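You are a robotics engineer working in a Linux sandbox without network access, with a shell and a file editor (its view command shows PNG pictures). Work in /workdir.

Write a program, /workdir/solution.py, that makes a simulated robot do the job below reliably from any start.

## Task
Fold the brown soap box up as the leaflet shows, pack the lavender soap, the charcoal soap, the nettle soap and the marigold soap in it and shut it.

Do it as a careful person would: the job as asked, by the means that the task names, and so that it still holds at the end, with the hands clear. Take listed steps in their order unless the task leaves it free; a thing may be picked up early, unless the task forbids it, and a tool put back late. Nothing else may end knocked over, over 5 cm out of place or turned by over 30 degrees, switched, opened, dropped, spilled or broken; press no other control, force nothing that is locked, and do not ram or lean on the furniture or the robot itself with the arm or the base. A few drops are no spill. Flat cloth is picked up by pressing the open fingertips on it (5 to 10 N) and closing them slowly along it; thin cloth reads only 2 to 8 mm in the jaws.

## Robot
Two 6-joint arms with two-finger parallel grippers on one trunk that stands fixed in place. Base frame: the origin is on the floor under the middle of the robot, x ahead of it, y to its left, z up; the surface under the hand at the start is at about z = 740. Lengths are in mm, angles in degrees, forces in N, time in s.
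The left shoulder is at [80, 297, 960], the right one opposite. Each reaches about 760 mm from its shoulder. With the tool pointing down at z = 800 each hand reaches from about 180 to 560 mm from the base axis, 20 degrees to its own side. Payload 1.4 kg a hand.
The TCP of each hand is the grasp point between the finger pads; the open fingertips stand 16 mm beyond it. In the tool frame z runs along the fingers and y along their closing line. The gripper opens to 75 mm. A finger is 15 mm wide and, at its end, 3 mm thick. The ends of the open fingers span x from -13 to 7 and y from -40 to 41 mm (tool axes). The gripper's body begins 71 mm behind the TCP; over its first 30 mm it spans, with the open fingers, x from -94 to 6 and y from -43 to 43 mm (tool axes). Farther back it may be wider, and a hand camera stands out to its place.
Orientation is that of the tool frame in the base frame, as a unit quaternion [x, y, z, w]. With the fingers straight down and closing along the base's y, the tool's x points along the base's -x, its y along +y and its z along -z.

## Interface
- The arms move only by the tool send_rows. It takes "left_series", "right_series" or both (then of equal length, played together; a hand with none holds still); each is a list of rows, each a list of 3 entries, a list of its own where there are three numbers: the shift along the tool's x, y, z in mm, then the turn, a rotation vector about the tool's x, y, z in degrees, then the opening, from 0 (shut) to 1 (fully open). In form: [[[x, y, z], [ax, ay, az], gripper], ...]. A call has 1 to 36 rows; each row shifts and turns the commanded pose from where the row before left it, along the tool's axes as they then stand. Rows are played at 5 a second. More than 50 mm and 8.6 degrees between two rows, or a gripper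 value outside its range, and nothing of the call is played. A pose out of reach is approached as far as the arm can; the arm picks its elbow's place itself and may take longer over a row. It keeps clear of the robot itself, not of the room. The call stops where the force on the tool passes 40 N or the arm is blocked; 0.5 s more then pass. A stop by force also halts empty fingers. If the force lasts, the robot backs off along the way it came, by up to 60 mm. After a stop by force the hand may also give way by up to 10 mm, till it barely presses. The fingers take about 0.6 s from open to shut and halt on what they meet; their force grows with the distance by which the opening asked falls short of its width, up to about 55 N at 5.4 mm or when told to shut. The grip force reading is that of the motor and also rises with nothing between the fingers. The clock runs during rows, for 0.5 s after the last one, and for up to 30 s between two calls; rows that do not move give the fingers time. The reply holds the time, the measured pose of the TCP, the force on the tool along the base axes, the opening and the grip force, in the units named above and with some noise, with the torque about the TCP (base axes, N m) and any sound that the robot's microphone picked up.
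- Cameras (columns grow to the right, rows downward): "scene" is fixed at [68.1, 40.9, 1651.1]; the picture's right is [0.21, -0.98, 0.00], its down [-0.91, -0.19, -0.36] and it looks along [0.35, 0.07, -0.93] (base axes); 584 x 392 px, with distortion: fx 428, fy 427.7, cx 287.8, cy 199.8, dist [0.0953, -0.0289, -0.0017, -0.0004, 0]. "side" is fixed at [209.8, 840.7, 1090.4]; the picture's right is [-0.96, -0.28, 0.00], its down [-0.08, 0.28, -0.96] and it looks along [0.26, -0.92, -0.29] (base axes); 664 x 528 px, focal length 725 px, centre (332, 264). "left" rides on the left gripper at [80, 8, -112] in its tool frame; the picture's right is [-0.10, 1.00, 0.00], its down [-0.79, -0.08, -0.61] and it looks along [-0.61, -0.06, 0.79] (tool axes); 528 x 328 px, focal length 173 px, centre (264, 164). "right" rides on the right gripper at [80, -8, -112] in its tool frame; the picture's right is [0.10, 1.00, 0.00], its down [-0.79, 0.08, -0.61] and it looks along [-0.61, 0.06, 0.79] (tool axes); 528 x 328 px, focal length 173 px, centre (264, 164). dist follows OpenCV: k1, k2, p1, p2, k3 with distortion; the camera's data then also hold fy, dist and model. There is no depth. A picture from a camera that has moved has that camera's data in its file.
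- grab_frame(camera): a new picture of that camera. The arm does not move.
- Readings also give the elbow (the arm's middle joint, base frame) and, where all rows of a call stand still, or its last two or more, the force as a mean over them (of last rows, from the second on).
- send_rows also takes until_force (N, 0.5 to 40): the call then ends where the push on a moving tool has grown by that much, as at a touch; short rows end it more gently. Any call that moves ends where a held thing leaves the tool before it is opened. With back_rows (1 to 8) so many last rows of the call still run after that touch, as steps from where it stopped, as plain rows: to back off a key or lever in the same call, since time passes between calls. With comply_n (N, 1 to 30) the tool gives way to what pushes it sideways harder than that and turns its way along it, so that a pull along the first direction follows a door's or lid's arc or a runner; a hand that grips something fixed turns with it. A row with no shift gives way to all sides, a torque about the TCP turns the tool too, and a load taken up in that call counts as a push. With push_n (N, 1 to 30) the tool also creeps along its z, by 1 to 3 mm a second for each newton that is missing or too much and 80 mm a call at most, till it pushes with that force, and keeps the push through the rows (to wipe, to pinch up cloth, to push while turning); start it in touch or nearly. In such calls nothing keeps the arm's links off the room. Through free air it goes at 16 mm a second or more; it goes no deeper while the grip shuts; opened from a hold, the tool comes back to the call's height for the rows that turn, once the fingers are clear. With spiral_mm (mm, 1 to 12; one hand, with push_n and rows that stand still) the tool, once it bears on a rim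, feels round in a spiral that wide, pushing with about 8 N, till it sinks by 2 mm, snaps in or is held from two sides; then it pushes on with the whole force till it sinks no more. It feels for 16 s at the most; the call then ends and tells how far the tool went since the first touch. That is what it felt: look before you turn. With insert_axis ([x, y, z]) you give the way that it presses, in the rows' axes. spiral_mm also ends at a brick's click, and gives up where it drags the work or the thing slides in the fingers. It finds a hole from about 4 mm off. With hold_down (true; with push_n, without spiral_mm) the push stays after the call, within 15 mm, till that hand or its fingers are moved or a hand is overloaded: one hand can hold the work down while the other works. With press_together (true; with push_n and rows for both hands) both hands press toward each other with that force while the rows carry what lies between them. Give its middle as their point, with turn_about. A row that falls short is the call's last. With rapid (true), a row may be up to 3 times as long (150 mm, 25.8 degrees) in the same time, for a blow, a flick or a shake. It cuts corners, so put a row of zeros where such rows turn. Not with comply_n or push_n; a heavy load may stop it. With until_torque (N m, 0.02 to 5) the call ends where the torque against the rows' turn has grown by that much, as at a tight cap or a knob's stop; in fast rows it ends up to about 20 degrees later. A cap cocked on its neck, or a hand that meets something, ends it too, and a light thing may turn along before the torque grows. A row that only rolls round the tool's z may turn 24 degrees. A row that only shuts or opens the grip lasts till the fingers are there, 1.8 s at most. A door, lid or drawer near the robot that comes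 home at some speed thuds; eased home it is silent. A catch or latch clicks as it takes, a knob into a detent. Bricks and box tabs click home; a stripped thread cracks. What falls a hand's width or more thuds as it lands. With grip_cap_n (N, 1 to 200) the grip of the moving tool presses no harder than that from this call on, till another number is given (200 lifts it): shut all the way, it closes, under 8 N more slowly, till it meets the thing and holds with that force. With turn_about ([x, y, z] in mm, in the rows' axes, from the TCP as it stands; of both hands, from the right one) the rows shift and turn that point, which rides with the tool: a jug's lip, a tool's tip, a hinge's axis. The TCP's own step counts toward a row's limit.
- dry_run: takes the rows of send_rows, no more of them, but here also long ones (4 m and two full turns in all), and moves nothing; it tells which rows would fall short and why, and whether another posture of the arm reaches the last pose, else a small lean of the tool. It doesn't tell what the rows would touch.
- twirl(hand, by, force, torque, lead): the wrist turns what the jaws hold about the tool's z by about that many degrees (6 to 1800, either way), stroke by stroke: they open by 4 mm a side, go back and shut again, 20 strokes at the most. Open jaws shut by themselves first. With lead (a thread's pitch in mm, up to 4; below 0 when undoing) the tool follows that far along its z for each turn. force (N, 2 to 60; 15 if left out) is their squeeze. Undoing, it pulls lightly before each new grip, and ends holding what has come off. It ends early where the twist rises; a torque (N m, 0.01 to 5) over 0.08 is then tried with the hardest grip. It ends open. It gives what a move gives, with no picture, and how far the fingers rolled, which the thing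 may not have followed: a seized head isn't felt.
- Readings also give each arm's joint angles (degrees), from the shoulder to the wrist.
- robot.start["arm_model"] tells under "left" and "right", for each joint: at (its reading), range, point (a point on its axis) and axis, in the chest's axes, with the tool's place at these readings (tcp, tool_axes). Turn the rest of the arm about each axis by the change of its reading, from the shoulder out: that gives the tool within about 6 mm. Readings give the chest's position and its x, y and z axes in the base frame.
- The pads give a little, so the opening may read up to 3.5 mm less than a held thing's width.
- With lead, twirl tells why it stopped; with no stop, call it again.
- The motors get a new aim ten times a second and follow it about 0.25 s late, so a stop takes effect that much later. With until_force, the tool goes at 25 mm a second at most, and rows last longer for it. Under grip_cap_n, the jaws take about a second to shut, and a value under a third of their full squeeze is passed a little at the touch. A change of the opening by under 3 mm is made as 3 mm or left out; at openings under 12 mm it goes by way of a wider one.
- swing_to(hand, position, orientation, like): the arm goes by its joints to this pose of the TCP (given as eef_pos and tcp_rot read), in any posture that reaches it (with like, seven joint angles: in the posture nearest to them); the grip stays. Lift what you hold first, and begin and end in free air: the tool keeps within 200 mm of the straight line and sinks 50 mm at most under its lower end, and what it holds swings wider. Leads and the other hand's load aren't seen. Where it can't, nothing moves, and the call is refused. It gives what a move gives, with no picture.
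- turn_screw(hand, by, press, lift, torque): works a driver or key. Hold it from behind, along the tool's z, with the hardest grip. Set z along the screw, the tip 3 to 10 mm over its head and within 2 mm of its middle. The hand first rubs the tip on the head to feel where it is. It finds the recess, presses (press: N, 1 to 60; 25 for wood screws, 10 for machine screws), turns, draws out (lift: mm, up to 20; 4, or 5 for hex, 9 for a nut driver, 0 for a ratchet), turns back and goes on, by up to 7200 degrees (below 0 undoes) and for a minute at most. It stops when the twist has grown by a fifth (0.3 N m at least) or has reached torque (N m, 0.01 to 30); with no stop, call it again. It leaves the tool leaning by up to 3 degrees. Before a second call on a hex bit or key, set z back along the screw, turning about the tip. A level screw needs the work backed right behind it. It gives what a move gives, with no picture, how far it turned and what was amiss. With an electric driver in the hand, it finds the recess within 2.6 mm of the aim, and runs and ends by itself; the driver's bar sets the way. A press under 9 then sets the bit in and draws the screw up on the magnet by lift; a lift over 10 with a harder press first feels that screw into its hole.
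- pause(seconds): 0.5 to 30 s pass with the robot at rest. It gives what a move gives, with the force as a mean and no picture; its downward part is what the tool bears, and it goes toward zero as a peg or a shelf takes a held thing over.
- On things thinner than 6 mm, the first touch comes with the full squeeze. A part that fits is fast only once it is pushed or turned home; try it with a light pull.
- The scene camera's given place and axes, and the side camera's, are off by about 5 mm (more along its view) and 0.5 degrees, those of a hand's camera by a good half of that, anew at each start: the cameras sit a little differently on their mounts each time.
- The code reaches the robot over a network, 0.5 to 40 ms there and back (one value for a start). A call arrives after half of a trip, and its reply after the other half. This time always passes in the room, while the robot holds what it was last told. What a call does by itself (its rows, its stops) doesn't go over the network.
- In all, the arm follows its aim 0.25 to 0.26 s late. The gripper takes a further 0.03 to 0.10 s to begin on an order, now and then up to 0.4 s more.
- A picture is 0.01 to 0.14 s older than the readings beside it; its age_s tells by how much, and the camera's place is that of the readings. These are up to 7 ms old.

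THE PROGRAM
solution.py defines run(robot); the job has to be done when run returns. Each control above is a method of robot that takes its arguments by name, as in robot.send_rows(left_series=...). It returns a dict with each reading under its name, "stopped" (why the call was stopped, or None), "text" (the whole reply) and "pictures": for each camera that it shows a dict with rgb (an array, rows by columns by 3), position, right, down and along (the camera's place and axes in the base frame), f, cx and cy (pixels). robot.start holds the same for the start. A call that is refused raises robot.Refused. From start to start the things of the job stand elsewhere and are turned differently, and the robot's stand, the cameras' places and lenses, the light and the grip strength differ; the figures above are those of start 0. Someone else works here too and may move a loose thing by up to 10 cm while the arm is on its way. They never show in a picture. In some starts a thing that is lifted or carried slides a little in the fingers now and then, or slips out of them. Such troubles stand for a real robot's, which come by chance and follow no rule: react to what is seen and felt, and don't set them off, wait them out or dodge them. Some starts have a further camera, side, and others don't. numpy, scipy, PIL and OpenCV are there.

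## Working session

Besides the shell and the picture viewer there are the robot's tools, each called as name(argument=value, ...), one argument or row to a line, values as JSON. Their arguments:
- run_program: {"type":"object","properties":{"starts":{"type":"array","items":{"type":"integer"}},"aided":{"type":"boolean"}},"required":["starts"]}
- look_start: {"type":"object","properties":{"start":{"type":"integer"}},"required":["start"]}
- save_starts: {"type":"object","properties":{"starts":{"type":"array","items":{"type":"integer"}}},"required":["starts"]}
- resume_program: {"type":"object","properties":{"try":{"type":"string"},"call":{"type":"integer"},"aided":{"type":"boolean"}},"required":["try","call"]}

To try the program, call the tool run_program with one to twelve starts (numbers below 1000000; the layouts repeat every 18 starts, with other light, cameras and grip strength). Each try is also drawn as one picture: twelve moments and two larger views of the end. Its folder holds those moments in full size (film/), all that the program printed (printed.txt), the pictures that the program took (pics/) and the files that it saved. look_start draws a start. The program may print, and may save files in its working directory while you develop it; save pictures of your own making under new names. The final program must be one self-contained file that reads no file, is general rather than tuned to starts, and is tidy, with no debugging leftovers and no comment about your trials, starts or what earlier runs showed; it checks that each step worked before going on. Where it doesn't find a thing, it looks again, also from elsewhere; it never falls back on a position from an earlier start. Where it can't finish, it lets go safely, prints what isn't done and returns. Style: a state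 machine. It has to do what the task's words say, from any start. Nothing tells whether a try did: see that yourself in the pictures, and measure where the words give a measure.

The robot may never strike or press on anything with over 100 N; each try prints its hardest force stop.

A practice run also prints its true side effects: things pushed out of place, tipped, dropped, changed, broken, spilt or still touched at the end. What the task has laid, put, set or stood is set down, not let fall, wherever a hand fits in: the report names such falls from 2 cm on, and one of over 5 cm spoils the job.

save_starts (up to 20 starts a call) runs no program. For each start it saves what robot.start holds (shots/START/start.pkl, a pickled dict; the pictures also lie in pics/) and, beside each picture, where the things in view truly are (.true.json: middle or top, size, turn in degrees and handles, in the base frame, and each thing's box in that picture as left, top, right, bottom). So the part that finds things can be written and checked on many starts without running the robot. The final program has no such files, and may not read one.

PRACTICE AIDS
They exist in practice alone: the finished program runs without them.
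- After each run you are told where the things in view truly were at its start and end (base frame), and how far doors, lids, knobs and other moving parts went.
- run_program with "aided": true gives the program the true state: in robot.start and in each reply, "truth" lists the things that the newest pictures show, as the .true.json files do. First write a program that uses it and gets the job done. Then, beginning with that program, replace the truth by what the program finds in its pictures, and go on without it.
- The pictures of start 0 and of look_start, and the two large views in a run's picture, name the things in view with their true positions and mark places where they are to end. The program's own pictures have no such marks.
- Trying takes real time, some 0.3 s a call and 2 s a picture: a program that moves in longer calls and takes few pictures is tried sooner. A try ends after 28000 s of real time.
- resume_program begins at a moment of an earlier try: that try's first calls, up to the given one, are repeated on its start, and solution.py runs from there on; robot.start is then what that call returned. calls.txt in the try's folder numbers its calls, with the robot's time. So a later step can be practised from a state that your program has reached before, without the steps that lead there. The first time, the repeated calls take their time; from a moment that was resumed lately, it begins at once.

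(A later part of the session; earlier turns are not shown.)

```bash
cd /workdir; ls; wc -l src/*.py
```

```text
__pycache__
dev.py
e.py
lab.py
last.sh
mk.sh
mont.py
old
outs.sh
pics
runs
shots
show.py
solution.py
src
start0
sub.py
tab.py
v
  119 src/a_geom.py
  161 src/b_arm.py
  110 src/c_view.py
  176 src/d_box.py
   17 src/d_soap.py
  181 src/e_rig.py
  159 src/f_setup.py
  296 src/g_fold.py
  125 src/h_soap.py
  159 src/i_shut.py
  185 src/j_main.py
  162 src/y_dev.py
 1850 total
```

```bash
cd /workdir; cat src/a_geom.py src/b_arm.py src/c_view.py
```

```text
import re

import cv2
import numpy as np
from scipy.ndimage import map_coordinates
from scipy.optimize import least_squares
from scipy.spatial.transform import Rotation

TABLE = 740.0
UP = np.array([0.0, 0.0, 1.0])


class Trouble(Exception):
    """A step did not work."""


# ---------------------------------------------------------------- geometry

def vec(*values):
    return np.array(values, float)


def sin(degrees):
    return np.sin(np.radians(degrees))


def cos(degrees):
    return np.cos(np.radians(degrees))


def bearing(x, y):
    return np.degrees(np.arctan2(y, x))


def wrap(degrees, period=360.0):
    return (degrees + period / 2) % period - period / 2


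def rot(degrees):
    """The matrix of a rotation vector."""
    return cv2.Rodrigues(np.radians(np.array(degrees, float)))[0]


def unrot(matrix):
    return Rotation.from_matrix(matrix).as_rotvec(degrees=True)


def yaw(degrees):
    return rot([0, 0, degrees])


def orient(heading, pitch=0.0, roll=0.0):
    """Tool pointing down, its slanted side (-x) toward the heading.

    The fingertips lead along the heading by pitch, and to its left by roll.
    """
    return yaw(heading) @ rot([0, -pitch, 0]) @ rot([roll, 0, 0]) @ np.diag([-1.0, 1.0, -1.0])


UPPER_ARM, FOREARM, WRIST = 264.0, vec(-60, 0, 245), 74.0
HAND = vec(44, 0, 166.3)
JOINT_LOW = vec(-148, -88, 20, -88, 2, -118)
JOINT_HIGH = vec(173, 118, 175, 88, 178, 118)
JOINT_STIFFNESS = vec(78, 78, 78, 11, 11, 11)  # N m per radian


def shoulder(side):
    """side is 1 for the left arm and -1 for the right one."""
    return vec(60, 300 * side, 960)


def chain(side, q):
    """The joints' places and axes, and the tool's rotation."""
    R = yaw(-side * q[0])
    places, axes = [shoulder(side), shoulder(side) + R @ [20, 0, 0]], [-side * UP]
    for angle, link in zip(q[1:4], (UP * UPPER_ARM, FOREARM, UP * WRIST)):
        axes.append(R[:, 1])
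        R = R @ rot([0, angle, 0])
        places.append(places[-1] + R @ link)
    axes.append(-side * R[:, 0])
    R = R @ rot([side * (90 - q[4]), 0, 0]) @ yaw(-side * q[5])
    return np.array(places + places[-1:]), np.array(axes + [-side * R[:, 2]]), R


def forward(side, q):
    """Joint angles to the pose of the TCP."""
    places, _, R = chain(side, q)
    return places[-1] + R @ HAND, R


def lead(side, q, point, force):
    """How far the soft joints' command must lead for a point of the tool to exert a force."""
    places, axes, R = chain(side, q)
    levers = (places[-1] + R @ (HAND + point) - places) / 1000
    return np.degrees((np.cross(levers, force) * axes).sum(1) / JOINT_STIFFNESS)


def inverse(side, p, R):
    """Joint angles for a pose of the TCP; the elbow is straight where it is too far."""
    w = p - R @ HAND - shoulder(side)
    swing = bearing(w[0], w[1])
    Q = yaw(-swing) @ R
    z = Q[:, 2]
    dip = bearing(z[0], -z[2])
    out, up = np.hypot(w[0], w[1]) - 20 - WRIST * cos(dip), w[2] + WRIST * sin(dip)
    a, b = UPPER_ARM, np.linalg.norm(FOREARM)
    c = np.clip(np.hypot(out, up), 30, a + b - 1e-6)
    q2 = 90 - bearing(out, up) - np.degrees(np.arccos((a * a + c * c - b * b) / (2 * a * c)))
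    q3 = 180 - np.degrees(np.arccos((a * a + b * b - c * c) / (2 * a * b))) + bearing(FOREARM[2], -FOREARM[0])
    x = vec(-sin(dip), 0, -cos(dip))
    spin = bearing(Q[:, 0] @ x, Q[:, 0] @ np.cross(z, x))
    lean = np.degrees(np.arcsin(np.clip(z[1], -1, 1)))
    return vec(-side * swing, q2, q3, dip + 90 - q2 - q3, 90 + side * lean, -side * spin)


def slack(q):
    """Degrees left to the nearest joint stop."""
    return min((q - JOINT_LOW).min(), (JOINT_HIGH - q).min())


# ---------------------------------------------------------------- arms

OPENING = 75.0
TIP = 16.0
ELBOW_BEND = 50.0  # with a straighter elbow the force readings are poor
SHELF = 148.0  # x of the robot's own front
HAND_HULL = np.array([(0, 41, 16), (0, -41, 16), (6, 62, -60), (6, -62, -60), (-94, 43, -71), (-94, -43, -71),
                      (100, 0, -112)], float)


class Aim:
    """A waypoint: where a point of the tool is to be, how the tool is turned, and what it exerts there."""

    def __init__(self, place, R, gap=None, point=(0, 0, TIP), force=(0, 0, 0)):
        self.place, self.R, self.gap = np.array(place, float), R, gap
        self.point, self.force = np.array(point, float), np.array(force, float)
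        self.trim = np.zeros(6)

    @property
    def tcp(self):
        return self.place - self.R @ self.point

    def toward(self, other, t):
        here = self.tcp + self.R @ other.point
        aim = Aim(here + (other.place - here) * t, self.R @ rot(unrot(self.R.T @ other.R) * t), other.gap,
                  other.point, self.force + (other.force - self.force) * t)
        return aim.trimmed(self.trim + (other.trim - self.trim) * t)

    def trimmed(self, trim):
        """The same waypoint with the joints' commands offset."""
        aim = Aim(self.place, self.R, self.gap, self.point, self.force)
        aim.trim = trim
        return aim

    def shifted(self, by, gap=None, force=(0, 0, 0)):
        return Aim(self.place + by, self.R, gap, self.point, force)


class Arm:
    """One arm. Poses are true ones: the errors of the readings are taken out."""

    def __init__(self, name, reply):
        self.name = name
        self.side = 1 if name == "left" else -1
        self.joint_error = np.zeros(6)
        self.base_error = np.zeros(3)
        self.read(reply)
        self.gap = OPENING
        self.sent = self.motor_pose
        self.aim = Aim(*self.pose, point=(0, 0, 0))
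        picture = reply["pictures"][name]
        p, R = self.motor_pose
        self.eye = R.T @ (np.array(picture["position"]) - p), R.T @ camera_axes(picture)
        self.eye_shift = np.zeros(3)
        self.eye_turn = np.zeros(3)

    def read(self, reply):
        self.motor_pose = (np.array(reply[self.name + "_eef_pos"], float),
                           Rotation.from_quat(reply[self.name + "_tcp_rot"]).as_matrix())
        self.width = reply[self.name + "_width"]
        self.force = np.array(reply[self.name + "_force"], float)

    def true(self, motor_pose):
        p, R = forward(self.side, inverse(self.side, *motor_pose) + self.joint_error)
        return p + self.base_error, R

    def joints(self, p, R):
        return inverse(self.side, p - self.base_error, R) - self.joint_error

    @property
    def pose(self):
        return self.true(self.motor_pose)

    def target(self, aim):
        """Joint angles for a waypoint; far from the shoulder the tool leans, as little as will do."""
        out = aim.place - shoulder(self.side)
        axis = np.cross(out, UP) / np.hypot(out[0], out[1])

        def leaning(lean):
            R = rot(axis * lean) @ aim.R
            q = self.joints(aim.place - R @ aim.point, R)
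            return q, q[3] < JOINT_HIGH[3] - 7 and q[2] > ELBOW_BEND

        low = next((lean for lean in range(0, 70, 4) if leaning(lean)[1]), 70) - 4
        if low < 0:
            return leaning(0)[0]
        for step in (2, 1, 0.5, 0.25, 0.125):
            low += step * (not leaning(low + step)[1])
        return leaning(low + 0.125)[0]

    def command(self, aim):
        q = self.target(aim)
        return q + lead(self.side, q, aim.point, aim.force) + aim.trim

    def point(self, on_tool):
        p, R = self.pose
        return p + R @ on_tool

    def corrected(self, limit):
        """The trim that takes up what the arm lags behind its aim, worth a push of limit N at the most."""
        aim = self.aim
        trim = aim.trim + self.target(aim) - inverse(self.side, *self.motor_pose)
        return trim * min(1.0, limit / (np.abs(trim / vec(0.4, 0.4, 0.3, 1.3, 1.0, 0.5)).max() + 1e-9))

    def miss(self):
        return np.linalg.norm(self.point(self.aim.point) - self.aim.place)

    def clear(self, q):
        """Whether the hand keeps off the robot's own front with these joint angles."""
        p, R = forward(self.side, q)
        hull = p + HAND_HULL @ R.T
        return ((hull[:, 0] > SHELF + 27) | (hull[:, 2] > 852)).all()

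    def stride(self, joints, step, turn):
        """The number of rows that a run of joint angles needs."""
        poses = [forward(self.side, q) for q in joints]
        load = max(max(np.linalg.norm(b[0] - a[0]) / step, np.linalg.norm(unrot(a[1].T @ b[1])) / turn)
                   for a, b in zip(poses, poses[1:]))
        return max(1, int(np.ceil(load * (len(poses) - 1))))

    def rows(self, way, step=40.0, turn=8.0):
        """Rows along straight lines through the waypoints."""
        rows, gap = [], self.gap
        for aim in way:
            gap = gap if aim.gap is None else aim.gap
            count = self.stride([self.command(self.aim.toward(aim, t)) for t in np.linspace(0, 1, 5)], step, turn)
            rows += [(self.command(self.aim.toward(aim, t)), gap) for t in np.arange(1, count + 1) / count]
            self.aim = aim
        return rows

    def swing_rows(self, way):
        """Rows through the waypoints that move the joints evenly, for free air."""
        rows, q, gap = [], inverse(self.side, *self.sent), self.gap
        for aim in way:
            gap = gap if aim.gap is None else aim.gap
            end = np.clip(self.command(aim), JOINT_LOW + 1, JOINT_HIGH - 1)
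            count = self.stride(np.linspace(q, end, 7), 45, 8)
            rows += [(joints, gap) for joints in np.linspace(q, end, count + 1)[1:]]
            q, self.aim = end, aim
        return rows

    def series(self, rows):
        """The rows as send_rows takes them; the arm notes them as sent."""
        series = []
        for q, self.gap in rows:
            p, R = forward(self.side, np.clip(q, JOINT_LOW + 0.5, JOINT_HIGH - 0.5))
            p0, R0 = self.sent
            shift, spin = R0.T @ (p - p0), unrot(R0.T @ R)
            shift *= min(1.0, 49.5 / (np.linalg.norm(shift) + 1e-9))
            spin *= min(1.0, 8.5 / (np.linalg.norm(spin) + 1e-9))
            series.append([shift.tolist(), spin.tolist(), float(np.clip(self.gap / OPENING, 0, 1))])
            self.sent = p0 + R0 @ shift, R0 @ rot(spin)
        return series

    def camera(self, picture):
        """True place and axes of the hand camera for one of its pictures."""
        R = camera_axes(picture) @ self.eye[1].T
        p, R = self.true((np.array(picture["position"]) - R @ self.eye[0], R))
        return p + R @ (self.eye[0] + self.eye_shift), R @ rot(self.eye_turn) @ self.eye[1]


# ---------------------------------------------------------------- pictures

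def camera_axes(picture):
    axes = np.column_stack([picture[key] for key in ("right", "down", "along")])
    return Rotation.from_matrix(axes).as_matrix()


class View:
    """A picture, its camera, and its colours relative to the bare table's."""

    def __init__(self, picture, place=None):
        self.picture = picture
        self.position, self.axes = place or (np.array(picture["position"], float), camera_axes(picture))
        rgb = cv2.GaussianBlur(np.asarray(picture["rgb"], np.float32), (0, 0), 0.6) + 4
        self.height, self.width = rgb.shape[:2]
        grey = rgb.mean(2)
        warm = np.log(rgb[..., 0] / rgb[..., 2])
        green = np.log(rgb[..., 1] / np.sqrt(rgb[..., 0] * rgb[..., 2]))
        bright = grey > np.percentile(grey, 50)
        counts, edges = np.histogram(warm[bright], np.arange(-0.5, 1.5, 0.02))
        counts = counts * (edges[:-1] < np.percentile(warm[bright], 45))
        table = bright & (abs(warm - edges[np.convolve(counts, np.ones(5), "same").argmax()] - 0.01) < 0.08)
        self.grey = grey / np.median(grey[table])
        self.warm = warm - np.median(warm[table])
        self.green = green - np.median(green[table])

    def local(self, points):
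        return (np.asarray(points, float) - self.position) @ self.axes

    def pixels(self, local):
        """Pixels of points given in the camera's axes."""
        c = self.picture
        depth = np.maximum(local[..., 2], 1.0)
        x, y = local[..., 0] / depth, local[..., 1] / depth
        if c.get("dist") is not None:
            k1, k2, p1, p2, k3 = c["dist"]
            r2 = np.minimum(x * x + y * y, 1.5)
            gain = 1 + k1 * r2 + k2 * r2 ** 2 + k3 * r2 ** 3
            x, y = (x * gain + 2 * p1 * x * y + p2 * (r2 + 2 * x * x),
                    y * gain + p1 * (r2 + 2 * y * y) + 2 * p2 * x * y)
        return np.stack([c["f"] * x + c["cx"], c.get("fy", c["f"]) * y + c["cy"]], -1)

    def project(self, points):
        return self.pixels(self.local(points))

    def shows(self, pixels, border=3):
        x, y = pixels[..., 0], pixels[..., 1]
        return (x > border) & (x < self.width - 1 - border) & (y > border) & (y < self.height - 1 - border)

    def plan(self, image, xs, ys, z):
        """An image laid out on the level z: rows go along x, columns along y."""
        points = np.stack(np.broadcast_arrays(xs[:, None], ys[None], z), -1)
        pixels = self.project(points).astype(np.float32)
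        return cv2.remap(image.astype(np.float32), pixels[..., 0], pixels[..., 1], cv2.INTER_LINEAR)

    def cardness(self):
        """1 on card, -1 on what is plainly something else, 0 where it is too dark to tell."""
        card = np.clip((self.warm - 0.28) / 0.1, -1, 1)
        card = np.minimum(card, np.clip((1.05 - self.warm) / 0.1, -1, 1))
        card = np.minimum(card, np.clip((0.22 - abs(self.green)) / 0.05, -1, 1))
        return card * (self.grey > 0.33)


def sample(image, pixels):
    return map_coordinates(image, [pixels[..., 1], pixels[..., 0]], order=1, mode="nearest")


def peak(strength, places):
    """Place and height of each row's strongest response, between the samples."""
    best = strength.argmax(1)
    near = np.clip(best[:, None] + np.arange(-2, 3), 0, len(places) - 1)
    weight = np.take_along_axis(strength, near, 1).clip(1e-6) ** 2
    return (weight * places[near]).sum(1) / weight.sum(1), strength.max(1)


def normals(view, points, along, outward):
    """Pixels of edge points, and the edges' outward normals in the picture."""
    pixels = view.project(points)
    run = view.project(points + along) - pixels
    normal = np.column_stack([-run[:, 1], run[:, 0]]) / (np.linalg.norm(run, axis=1)[:, None] + 1e-9)
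    return pixels, normal * np.sign(((view.project(points + outward) - pixels) * normal).sum(1))[:, None]


# Outlines of an open finger in the tool frame: two ends, and the way out of the finger.
FINGER_EDGES = [((-7.8, 37.5, 11.2), (-20.3, 37.5, -4.8), (0, -1, 0)),
                ((-20.3, 37.5, -4.8), (-33.6, 37.5, -26.8), (0, -1, 0)),
                ((8, 40.3, 11.2), (8, 43.5, -6.8), (0, 1, 0)),
                ((8, 43.5, -9.8), (8, 56.4, -40.8), (0, 1, 0))]


def find_eye_shift(arm, pictures):
    """How far the hand camera sits off its given place, from the open fingers' outline."""
    edges = np.array([np.array(edge) * [1, sign, 1] for edge in FINGER_EDGES for sign in (1, -1)])
    a, b, outward = np.repeat(edges, 9, 0).transpose(1, 0, 2)
    points = a + (b - a) * np.tile(np.linspace(0.1, 0.9, 9), len(edges))[:, None]
    view = View(pictures[0], arm.eye)
    grey = np.mean([View(picture).grey for picture in pictures], 0)
    shift = np.zeros(3)
    for reach in (14, 10, 6, 4, 3):
        pixels, normal = normals(view, points - shift, (b - a) / 50, outward)
        steps = np.arange(-reach - 1, reach + 1.1, 0.5)
        line = sample(grey, pixels[:, None] + normal[:, None] * steps[:, None])
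        rise = line[:, 4:] - line[:, :-4]
        rough = peak(rise / (line[:, :-4] + 0.15), steps[2:-2])[0]
        found = pixels + normal * peak(rise * (abs(steps[2:-2] - rough[:, None]) < 2.2), steps[2:-2])[0][:, None]
        shift = least_squares(lambda s: ((view.project(points - s) - found) * normal).sum(1), shift,
                              loss="cauchy", f_scale=max(0.4, reach / 6)).x
    return shift
```

```bash
cd /workdir; cat src/d_box.py src/d_soap.py src/e_rig.py
```

```text
# ---------------------------------------------------------------- the box
# Box frame: the origin is on the table under the middle of the base, u points to the lid, v to its left.

CARD = 2.6
SIDE_V, END_U, EAR_U, WALL = 91.4, 74.1, 70.8, 39.3
TOP_U, INNER_U, LID_U, FLAP_U, WING_V = -113.4, -120.3, 113.4, 251.0, 86.3

# The left half of the flat blank's outline, from the inner wall to the tuck flap.
HALF_BLANK = [(-157.5, 0), (-157.5, 32), (-160.5, 33), (-160.5, 67), (-157.5, 68), (-157.5, 85.9), (-121.4, 88.7),
              (-121.4, 118.7), (-101.5, 128.7), (-71, 128.7), (-71, 130.7), (71, 130.7), (71, 128.7),
              (97.5, 128.7), (117.3, 118.7), (117.3, 86.3), (119.2, 86.3), (126.2, 100.3), (139.3, 110.4),
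              (154.4, 118), (233.5, 118), (245.3, 87.1), (251, 86.3), (251, 82.6), (282.8, 70.4), (282.8, 0)]


def mirrored(half):
    return np.array(half + [(u, -v) for u, v in half[::-1] if v], float)


BLANK = mirrored(HALF_BLANK)


def rim(polygon, spacing=3.0):
    """Points along a clockwise outline, with its direction and outward normal there."""
    points, along = [], []
    for a, b in zip(polygon, np.roll(polygon, -1, 0)):
        length = np.linalg.norm(b - a)
        for t in np.arange(3, length - 2.99, spacing):
            points.append(a + (b - a) * t / length)
            along.append((b - a) / length)
    points, along = (np.pad(x, ((0, 0), (0, 1))) for x in (points, along))
    return points, along, np.cross(UP, along)


def panels():
    """Name: parent, flat outline, a point of the crease, and the axis that the panel folds about."""
    table = {
        "base": (None, [(-END_U, 0), (-END_U, 90), (END_U, 90), (END_U, 0)], 0, 0),
        "front": ("base", [(TOP_U, 0), (TOP_U, 88.7), (-END_U, 88.7), (-END_U, 0)], -END_U, 1),
        "top": ("front", [(INNER_U, 0), (INNER_U, 88.7), (TOP_U, 88.7), (TOP_U, 0)], TOP_U, 1),
        "inner": ("top", HALF_BLANK[:6] + [(INNER_U, 88.7), (INNER_U, 0)], INNER_U, 1),
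        "back": ("base", [(END_U, 0), (END_U, 88.7), (LID_U, 88.7), (LID_U, 0)], END_U, -1),
        "lid": ("back", [(LID_U, 0), (LID_U, WING_V), (FLAP_U, WING_V), (FLAP_U, 0)], LID_U, -1),
        "flap": ("lid", [(FLAP_U, 0)] + HALF_BLANK[-3:], FLAP_U, -1)}
    table = {name: (parent, mirrored(half), vec(u, 0, CARD / 2), vec(0, sign, 0))
             for name, (parent, half, u, sign) in table.items()}
    for side, hand in ((1, "left"), (-1, "right")):
        for name, parent, outline, u, v, axis in (
                ("side", "base", [(-71, SIDE_V), (-71, 130.7), (71, 130.7), (71, SIDE_V)], 0, SIDE_V, (side, 0, 0)),
                ("front ear", hand + " side", [(-121.4, 94)] + HALF_BLANK[7:10] + [(-71, 94)], -EAR_U, 0, (0, 1, 0)),
                ("back ear", hand + " side", [(71, 94)] + HALF_BLANK[12:15] + [(117.3, 94)], EAR_U, 0, (0, -1, 0)),
                ("wing", "lid", HALF_BLANK[16:22], 0, WING_V, (side, 0, 0))):
            outline = np.array(outline[::side], float) * [1, side]
            table[hand + " " + name] = parent, outline, vec(u, v * side, CARD / 2), vec(*axis)
    return table


PANELS = panels()


class Box:
    """Where the box lies and how far each panel is folded."""

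    def __init__(self, x, y, heading):
        self.x, self.y, self.heading = x, y, heading
        self.folds = dict.fromkeys(PANELS, 0.0)

    @property
    def pose(self):
        return vec(self.x, self.y, self.heading)

    def outline(self):
        """The corners of the flat blank in the base frame."""
        return self.at(np.pad(BLANK, ((0, 0), (0, 1))))

    def at(self, points):
        return np.asarray(points, float) @ yaw(self.heading).T + [self.x, self.y, TABLE]

    def local(self, points):
        return (np.asarray(points, float) - [self.x, self.y, TABLE]) @ yaw(self.heading)

    def frames(self, folds=None):
        """For each panel the turn and shift that take its flat points to the base frame."""
        folds = {**self.folds, **(folds or {})}
        frames = {None: (yaw(self.heading), vec(self.x, self.y, TABLE))}
        for name, (parent, _, point, axis) in PANELS.items():
            (R, t), turn = frames[parent], rot(axis * folds[name])
            frames[name] = R @ turn, R @ (point - turn @ point) + t
        return frames


def lid_rise(box):
    """The angle at which the middle of the lid stands over the back crease."""
    turn, shift = box.frames()["lid"]
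    u, _, z = box.local(turn @ vec(182, 0, CARD / 2) + shift)
    return bearing(u - END_U, z - CARD / 2)


def find_blank(views):
    """The flat blank's rough place, by laying its shape over the table seen from above."""
    cell = 4.0
    xs, ys = np.arange(-150, 1100, cell), np.arange(-750, 750, cell)
    card = np.clip(sum(view.plan(view.cardness(), xs, ys, TABLE + CARD) for view in views), -1, 1)
    best = None
    for heading in np.arange(-180, 180, 2.0):
        corners = (BLANK @ yaw(heading)[:2, :2].T / cell + 80)[:, ::-1]
        shape = cv2.fillPoly(np.zeros((161, 161), np.uint8), [np.int32(corners * 16)], 1, shift=4)
        border = cv2.dilate(shape, np.ones((9, 9), np.uint8)) - shape
        pattern = shape / shape.sum() - 0.6 * border / border.sum()
        score = cv2.matchTemplate(card, pattern.astype(np.float32), cv2.TM_CCORR) / 1.6
        i, j = np.unravel_index(score.argmax(), score.shape)
        if best is None or score[i, j] > best[0]:
            best = score[i, j], Box(xs[i + 80], ys[j + 80], heading)
    return best


def place_camera(view, box, rough):
    """Moves the view's camera so that the flat blank's outline fits; tells whether it did."""
    points, along, outward = rim(BLANK)
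    clear = ~((abs(points[:, 1]) < 98) & (abs(abs(points[:, 0]) - 119) < 4))
    turn = yaw(box.heading)
    points, along, outward = box.at(points[clear]), along[clear] @ turn.T, outward[clear] @ turn.T
    if rough:
        card = cv2.GaussianBlur(view.cardness().astype(np.float32), (0, 0), 2)
        probes = [view.local(points[::3] + outward[::3] * d) for d in (-12, 12)]

        def fit(spin):
            inside, outside = (view.pixels(probe @ rot(spin)) for probe in probes)
            return ((sample(card, inside) - sample(card, outside)) * view.shows(inside) * view.shows(outside)).sum()

        grid = np.arange(-10, 10.1, 2)
        view.axes = view.axes @ rot(max(((a, b, c) for a in grid for b in grid for c in (-6, -3, 0, 3, 6)), key=fit))
    for reach in (16, 12, 8, 5, 3, 2, 2):
        edge = points + np.outer(((view.position - points) * outward).sum(1) < 0, UP * CARD)
        pixels, normal = normals(view, edge, along, outward)
        steps = np.arange(-reach - 3, reach + 3.1, 0.5)
        line = pixels[:, None] + normal[:, None] * steps[:, None]
        warm, grey = sample(view.warm, line), sample(view.grey, line)
        plausible = (warm[:, :-12] > 0.3) & (warm[:, :-12] < 1) & (warm[:, 12:] < 0.25) & (grey[:, 12:] > 0.45)
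        offset, strength = peak((warm[:, 4:-8] - warm[:, 8:-4]) * plausible, steps[6:-6])
        good = (strength > 0.12) & view.shows(pixels) & (view.local(edge)[:, 2] > 20)
        if good.sum() < 80:
            return False
        found, local = (pixels + normal * offset[:, None])[good], view.local(edge[good])

        def misses(x):
            return ((view.pixels((local - x[:3]) @ rot(x[3:] / 4)) - found) * normal[good]).sum(1)

        result = least_squares(lambda x: np.r_[misses(x), x * 0.03], np.zeros(6), loss="cauchy",
                               f_scale=max(0.5, reach / 4), max_nfev=8)
        view.position, view.axes = view.position + view.axes @ result.x[:3], view.axes @ rot(result.x[3:] / 4)
    return (abs(misses(result.x)) < 0.5).sum() > max(130, 0.75 * good.sum())


def calibrate(arms, box, sightings):
    """Fits both arms' errors and the blank's place to the sightings (arm, picture, camera on the box)."""
    eye_shifts = [arm.eye_shift for arm in arms]
    start = vec(box.x, box.y, box.heading)
    spread = np.r_[np.tile([0.5, 0.6, 0.7, 5, 4, 4, 20, 20, 20, 0.7, 0.7, 0.7, 0.35, 0.35, 0.35], 2), 10, 10, 2]

    def misses(x):
        box.x, box.y, box.heading = start + x[30:]
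        out = [x / spread]
        for arm, eye_shift, own in zip(arms, eye_shifts, x[:30].reshape(2, 15)):
            arm.joint_error, arm.base_error = own[:6].copy(), own[6:9].copy()
            arm.eye_shift, arm.eye_turn = eye_shift + own[9:12], own[12:].copy()
            usual = vec(380, 100 * arm.side, 820), orient(0)
            out.append((arm.true(usual)[0] - usual[0]) / 6)
        for arm, picture, (position, axes) in sightings:
            p, R = arm.camera(picture)
            out += [(p - box.at(position)) / 0.7, unrot(R @ (yaw(box.heading) @ axes).T) / 0.17]
        return np.concatenate(out)

    rest = misses(least_squares(misses, np.zeros(33), x_scale=spread, loss="soft_l1", max_nfev=25).x)
    return np.sqrt(np.mean(rest[39:] ** 2))



# ---------------------------------------------------------------- the soaps

SOAP = vec(68, 46, 24)
SOAP_NAMES = ("lavender", "charcoal", "nettle", "marigold")


class Soap:
    """A bar of soap lying flat; floor is the height of its underside over the table."""

    def __init__(self, name, x, y, heading, floor=0.0):
        self.name, self.x, self.y, self.heading, self.floor = name, x, y, heading, floor

    def outline(self, margin=0.0):
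        corners = np.array([(1, 1, 0), (1, -1, 0), (-1, -1, 0), (-1, 1, 0)]) * (SOAP / 2 + margin)
        return corners @ yaw(self.heading).T + [self.x, self.y, TABLE + self.floor]


# ---------------------------------------------------------------- the robot

class Rig:
    """Both arms, the cameras and what is known about the table."""

    def __init__(self, robot):
        self.robot = robot
        self.left, self.right = self.arms = [Arm(name, robot.start) for name in ("left", "right")]
        self.reply = robot.start
        self.clicks = 0
        self.laden = None  # the arm that holds a soap
        self.box = None
        self.unsure = {}  # the folds that have been worked on since the last look, with their ranges
        self.scene = None  # where the fixed camera truly is
        self.edge = None  # x of the table's near edge
        self.room = None  # the range of x that the flat blank may take up
        self.lane = None  # y of the line that the box is worked on
        self.soaps = {}

    def other(self, arm):
        return self.right if arm is self.left else self.left

    def nearer(self, y):
        return self.left if y > 0 else self.right

    def take(self, reply):
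        self.reply = reply
        self.clicks += sum(line.count("click") for line in reply["text"].split("\n") if line.startswith("heard"))
        for arm in self.arms:
            arm.read(reply)

    def send(self, series, options):
        """One call. Card that springs out of the fingers is no trouble: then it gives the row that it stopped in."""
        self.take(self.robot.send_rows(**{arm.name + "_series": rows for arm, rows in series.items()}, **options))
        stopped = self.reply["stopped"]
        if stopped and "left the tool" in stopped and not self.laden:
            for arm in self.arms:
                arm.sent = arm.motor_pose
            return int(re.search(r"\d+", stopped)[0])
        if stopped or "out of reach" in self.reply["text"]:
            raise Trouble(stopped or "a pose is out of reach")
        return 0

    def play(self, plans, again=3, **options):
        """Plays rows for one arm or both; it is trouble if they do not all run."""
        count = max(len(rows) for rows in plans.values())
        plans = {arm: rows + rows[-1:] * (count - len(rows)) for arm, rows in plans.items()}
        for first in range(0, count, 36):
            row = self.send({arm: arm.series(rows[first:first + 36]) for arm, rows in plans.items()}, options)
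            if row and not again:
                raise Trouble("the card keeps slipping")
            if row:
                left = {arm: plans[arm][first + row - 1:] if arm in plans else arm.rows([arm.aim]) for arm in self.arms}
                return self.play({arm: rows[:1] * 2 + rows for arm, rows in left.items()}, again - 1, **options)

    def move(self, arm, *way, step=20.0, turn=8.0, **options):
        self.play({arm: arm.rows(way, step, turn)}, **options)

    def together(self, way, step=20.0):
        """Moves both arms through the waypoints that way(arm) gives."""
        self.play({arm: arm.rows(way(arm), step) for arm in self.arms})

    def trace(self, ways, limit, step=15.0):
        """Goes through waypoints one call each, leaning on the soft joints by up to limit N."""
        for aims in zip(*ways.values()):
            self.play({arm: arm.rows([aim.trimmed(arm.corrected(limit))], step) for arm, aim in zip(ways, aims)})

    def settle(self, *arms, within=2.0):
        """Takes up what the arms fall short of their aims in free air."""
        for _ in range(3):
            ways = {arm: [arm.aim] for arm in arms if arm.miss() > within}
            if ways:
                self.trace(ways, 4.0)

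    def grip(self, gap, *arms, **options):
        """Opens or shuts the fingers and waits for them."""
        for arm in arms:
            arm.gap = gap
        if self.send(dict.fromkeys(arms, [[[0, 0, 0], [0, 0, 0], gap / OPENING]] * 2), options):
            self.play({arm: arm.rows([arm.aim]) * 3 for arm in self.arms})

    def pinch(self, *arms, **options):
        """Shuts the fingers on card."""
        self.grip(0, *arms, **options)
        if not all(0.7 < arm.width < 14 for arm in arms):
            raise Trouble("no card between the fingers")

    def swing(self, ways):
        self.play({arm: arm.swing_rows(way) for arm, way in ways.items()})

    def rest(self, seconds=0.5):
        self.take(self.robot.pause(seconds=seconds))

    def lift(self, *arms, height=130.0):
        """Eases off, rises straight up over the walls, and goes on up away from the other hand."""
        def way(arm):
            z = arm.aim.place[2] - TABLE
            rises = (0, 0), (0, 10), (0, max(20, 58 - z)), (35 * arm.side, max(30, height - z))
            return [arm.aim.shifted(vec(0, aside, rise)) for aside, rise in rises]

        self.play({arm: arm.rows(way(arm), 25) for arm in arms})

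    def aside(self, arm):
        return Aim((290, 330 * arm.side, 915), orient(0, 10), OPENING)

    def park(self, *arms):
        self.swing({arm: [self.aside(arm)] for arm in arms or self.arms})

    def nudge(self, steps, gaps, **options):
        """Shifts hands in the base frame from wherever their commands are, whatever comes of it."""
        series = {arm.name + "_series": [[(arm.motor_pose[1].T @ step).tolist(), [0, 0, 0], gaps[arm] / OPENING]
                                         for step in steps[arm]] for arm in steps}
        self.take(self.robot.send_rows(**series, **options))

    def let_go(self):
        """From wherever the hands are: opens them, gets them up and brings their commands back in step."""
        def height(arm):
            return arm.point(vec(0, 0, TIP))[2] - TABLE

        arm, self.laden = self.laden, None
        if arm and arm.width > 20:
            self.nudge({arm: [-5 * UP] * int(np.clip(height(arm) / 5 - 1, 1, 30))}, {arm: 0}, until_force=7)
        gaps = {arm: min(OPENING, arm.width + 12 * (arm.width > max(0.7, arm.gap + 0.5))) for arm in self.arms}
        self.nudge(dict.fromkeys(self.arms, [0 * UP] * 2), gaps, grip_cap_n=200)
        for attempt in range(9):
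            low = [arm for arm in self.arms if height(arm) < 120]
            if not low:
                break
            movers = low[attempt % len(low):][:1] if attempt % 3 == 2 else self.arms
            self.nudge({arm: [vec(0, arm.side * (2 if height(arm) < 48 else 12), 14 * (height(arm) < 170))] * 4
                        for arm in movers}, gaps)
        else:
            raise Trouble("a hand does not come free")
        for arm in sorted(self.arms, key=lambda arm: -arm.side * arm.pose[0][1]):
            aim = self.aside(arm)
            p, R = forward(arm.side, arm.command(aim))
            self.take(self.robot.swing_to(hand=arm.name, position=p.tolist(),
                                          orientation=Rotation.from_matrix(R).as_quat().tolist()))
            if self.reply["stopped"]:
                raise Trouble(self.reply["stopped"])
            arm.sent, arm.aim, arm.gap = (p, R), aim, gaps[arm]

    def picture(self, name):
        return self.robot.grab_frame(camera=name)["pictures"][name]

    def look(self, arm):
        picture = self.picture(arm.name)
        return View(picture, arm.camera(picture))

    def overview(self):
        return View(self.picture("scene"), self.scene)

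    def on_box(self, place, heading=0.0, pitch=0.0, roll=0.0, gap=None, point=(0, 0, TIP), force=(0, 0, 0)):
        """A waypoint given in the box frame."""
        box = self.box
        return Aim(box.at(place), orient(box.heading + heading, pitch, roll), gap, point, yaw(box.heading) @ force)

    def on_panel(self, name, folds, place, R, gap=None, force=(0, 0, 0)):
        """A waypoint given on a panel as it lies in the flat blank, with the box folded so."""
        turn, shift = self.box.frames(folds)[name]
        return Aim(turn @ place + shift, turn @ R, gap, force=yaw(self.box.heading) @ force)

    def fingertip(self, arm):
        """Where the middle between the fingertips is in the box frame."""
        return self.box.local(arm.point(vec(0, 0, TIP)))

    def lookout(self, arm):
        box = self.box
        place = np.clip(box.x, 320, 430), np.clip(box.y, -90, 90) + 125 * arm.side, TABLE + 140
        return Aim(place, orient(-85 * arm.side, 28), OPENING)

    def inspect(self):
        """Looks at the box from both sides and learns its place and folds anew."""
        self.swing({arm: [self.lookout(arm)] for arm in self.arms})
        self.rest()
        views = [self.look(arm) for arm in self.arms]
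        self.park()
        track(self.box, views + [self.overview()], self.unsure)
        self.unsure = {}
```

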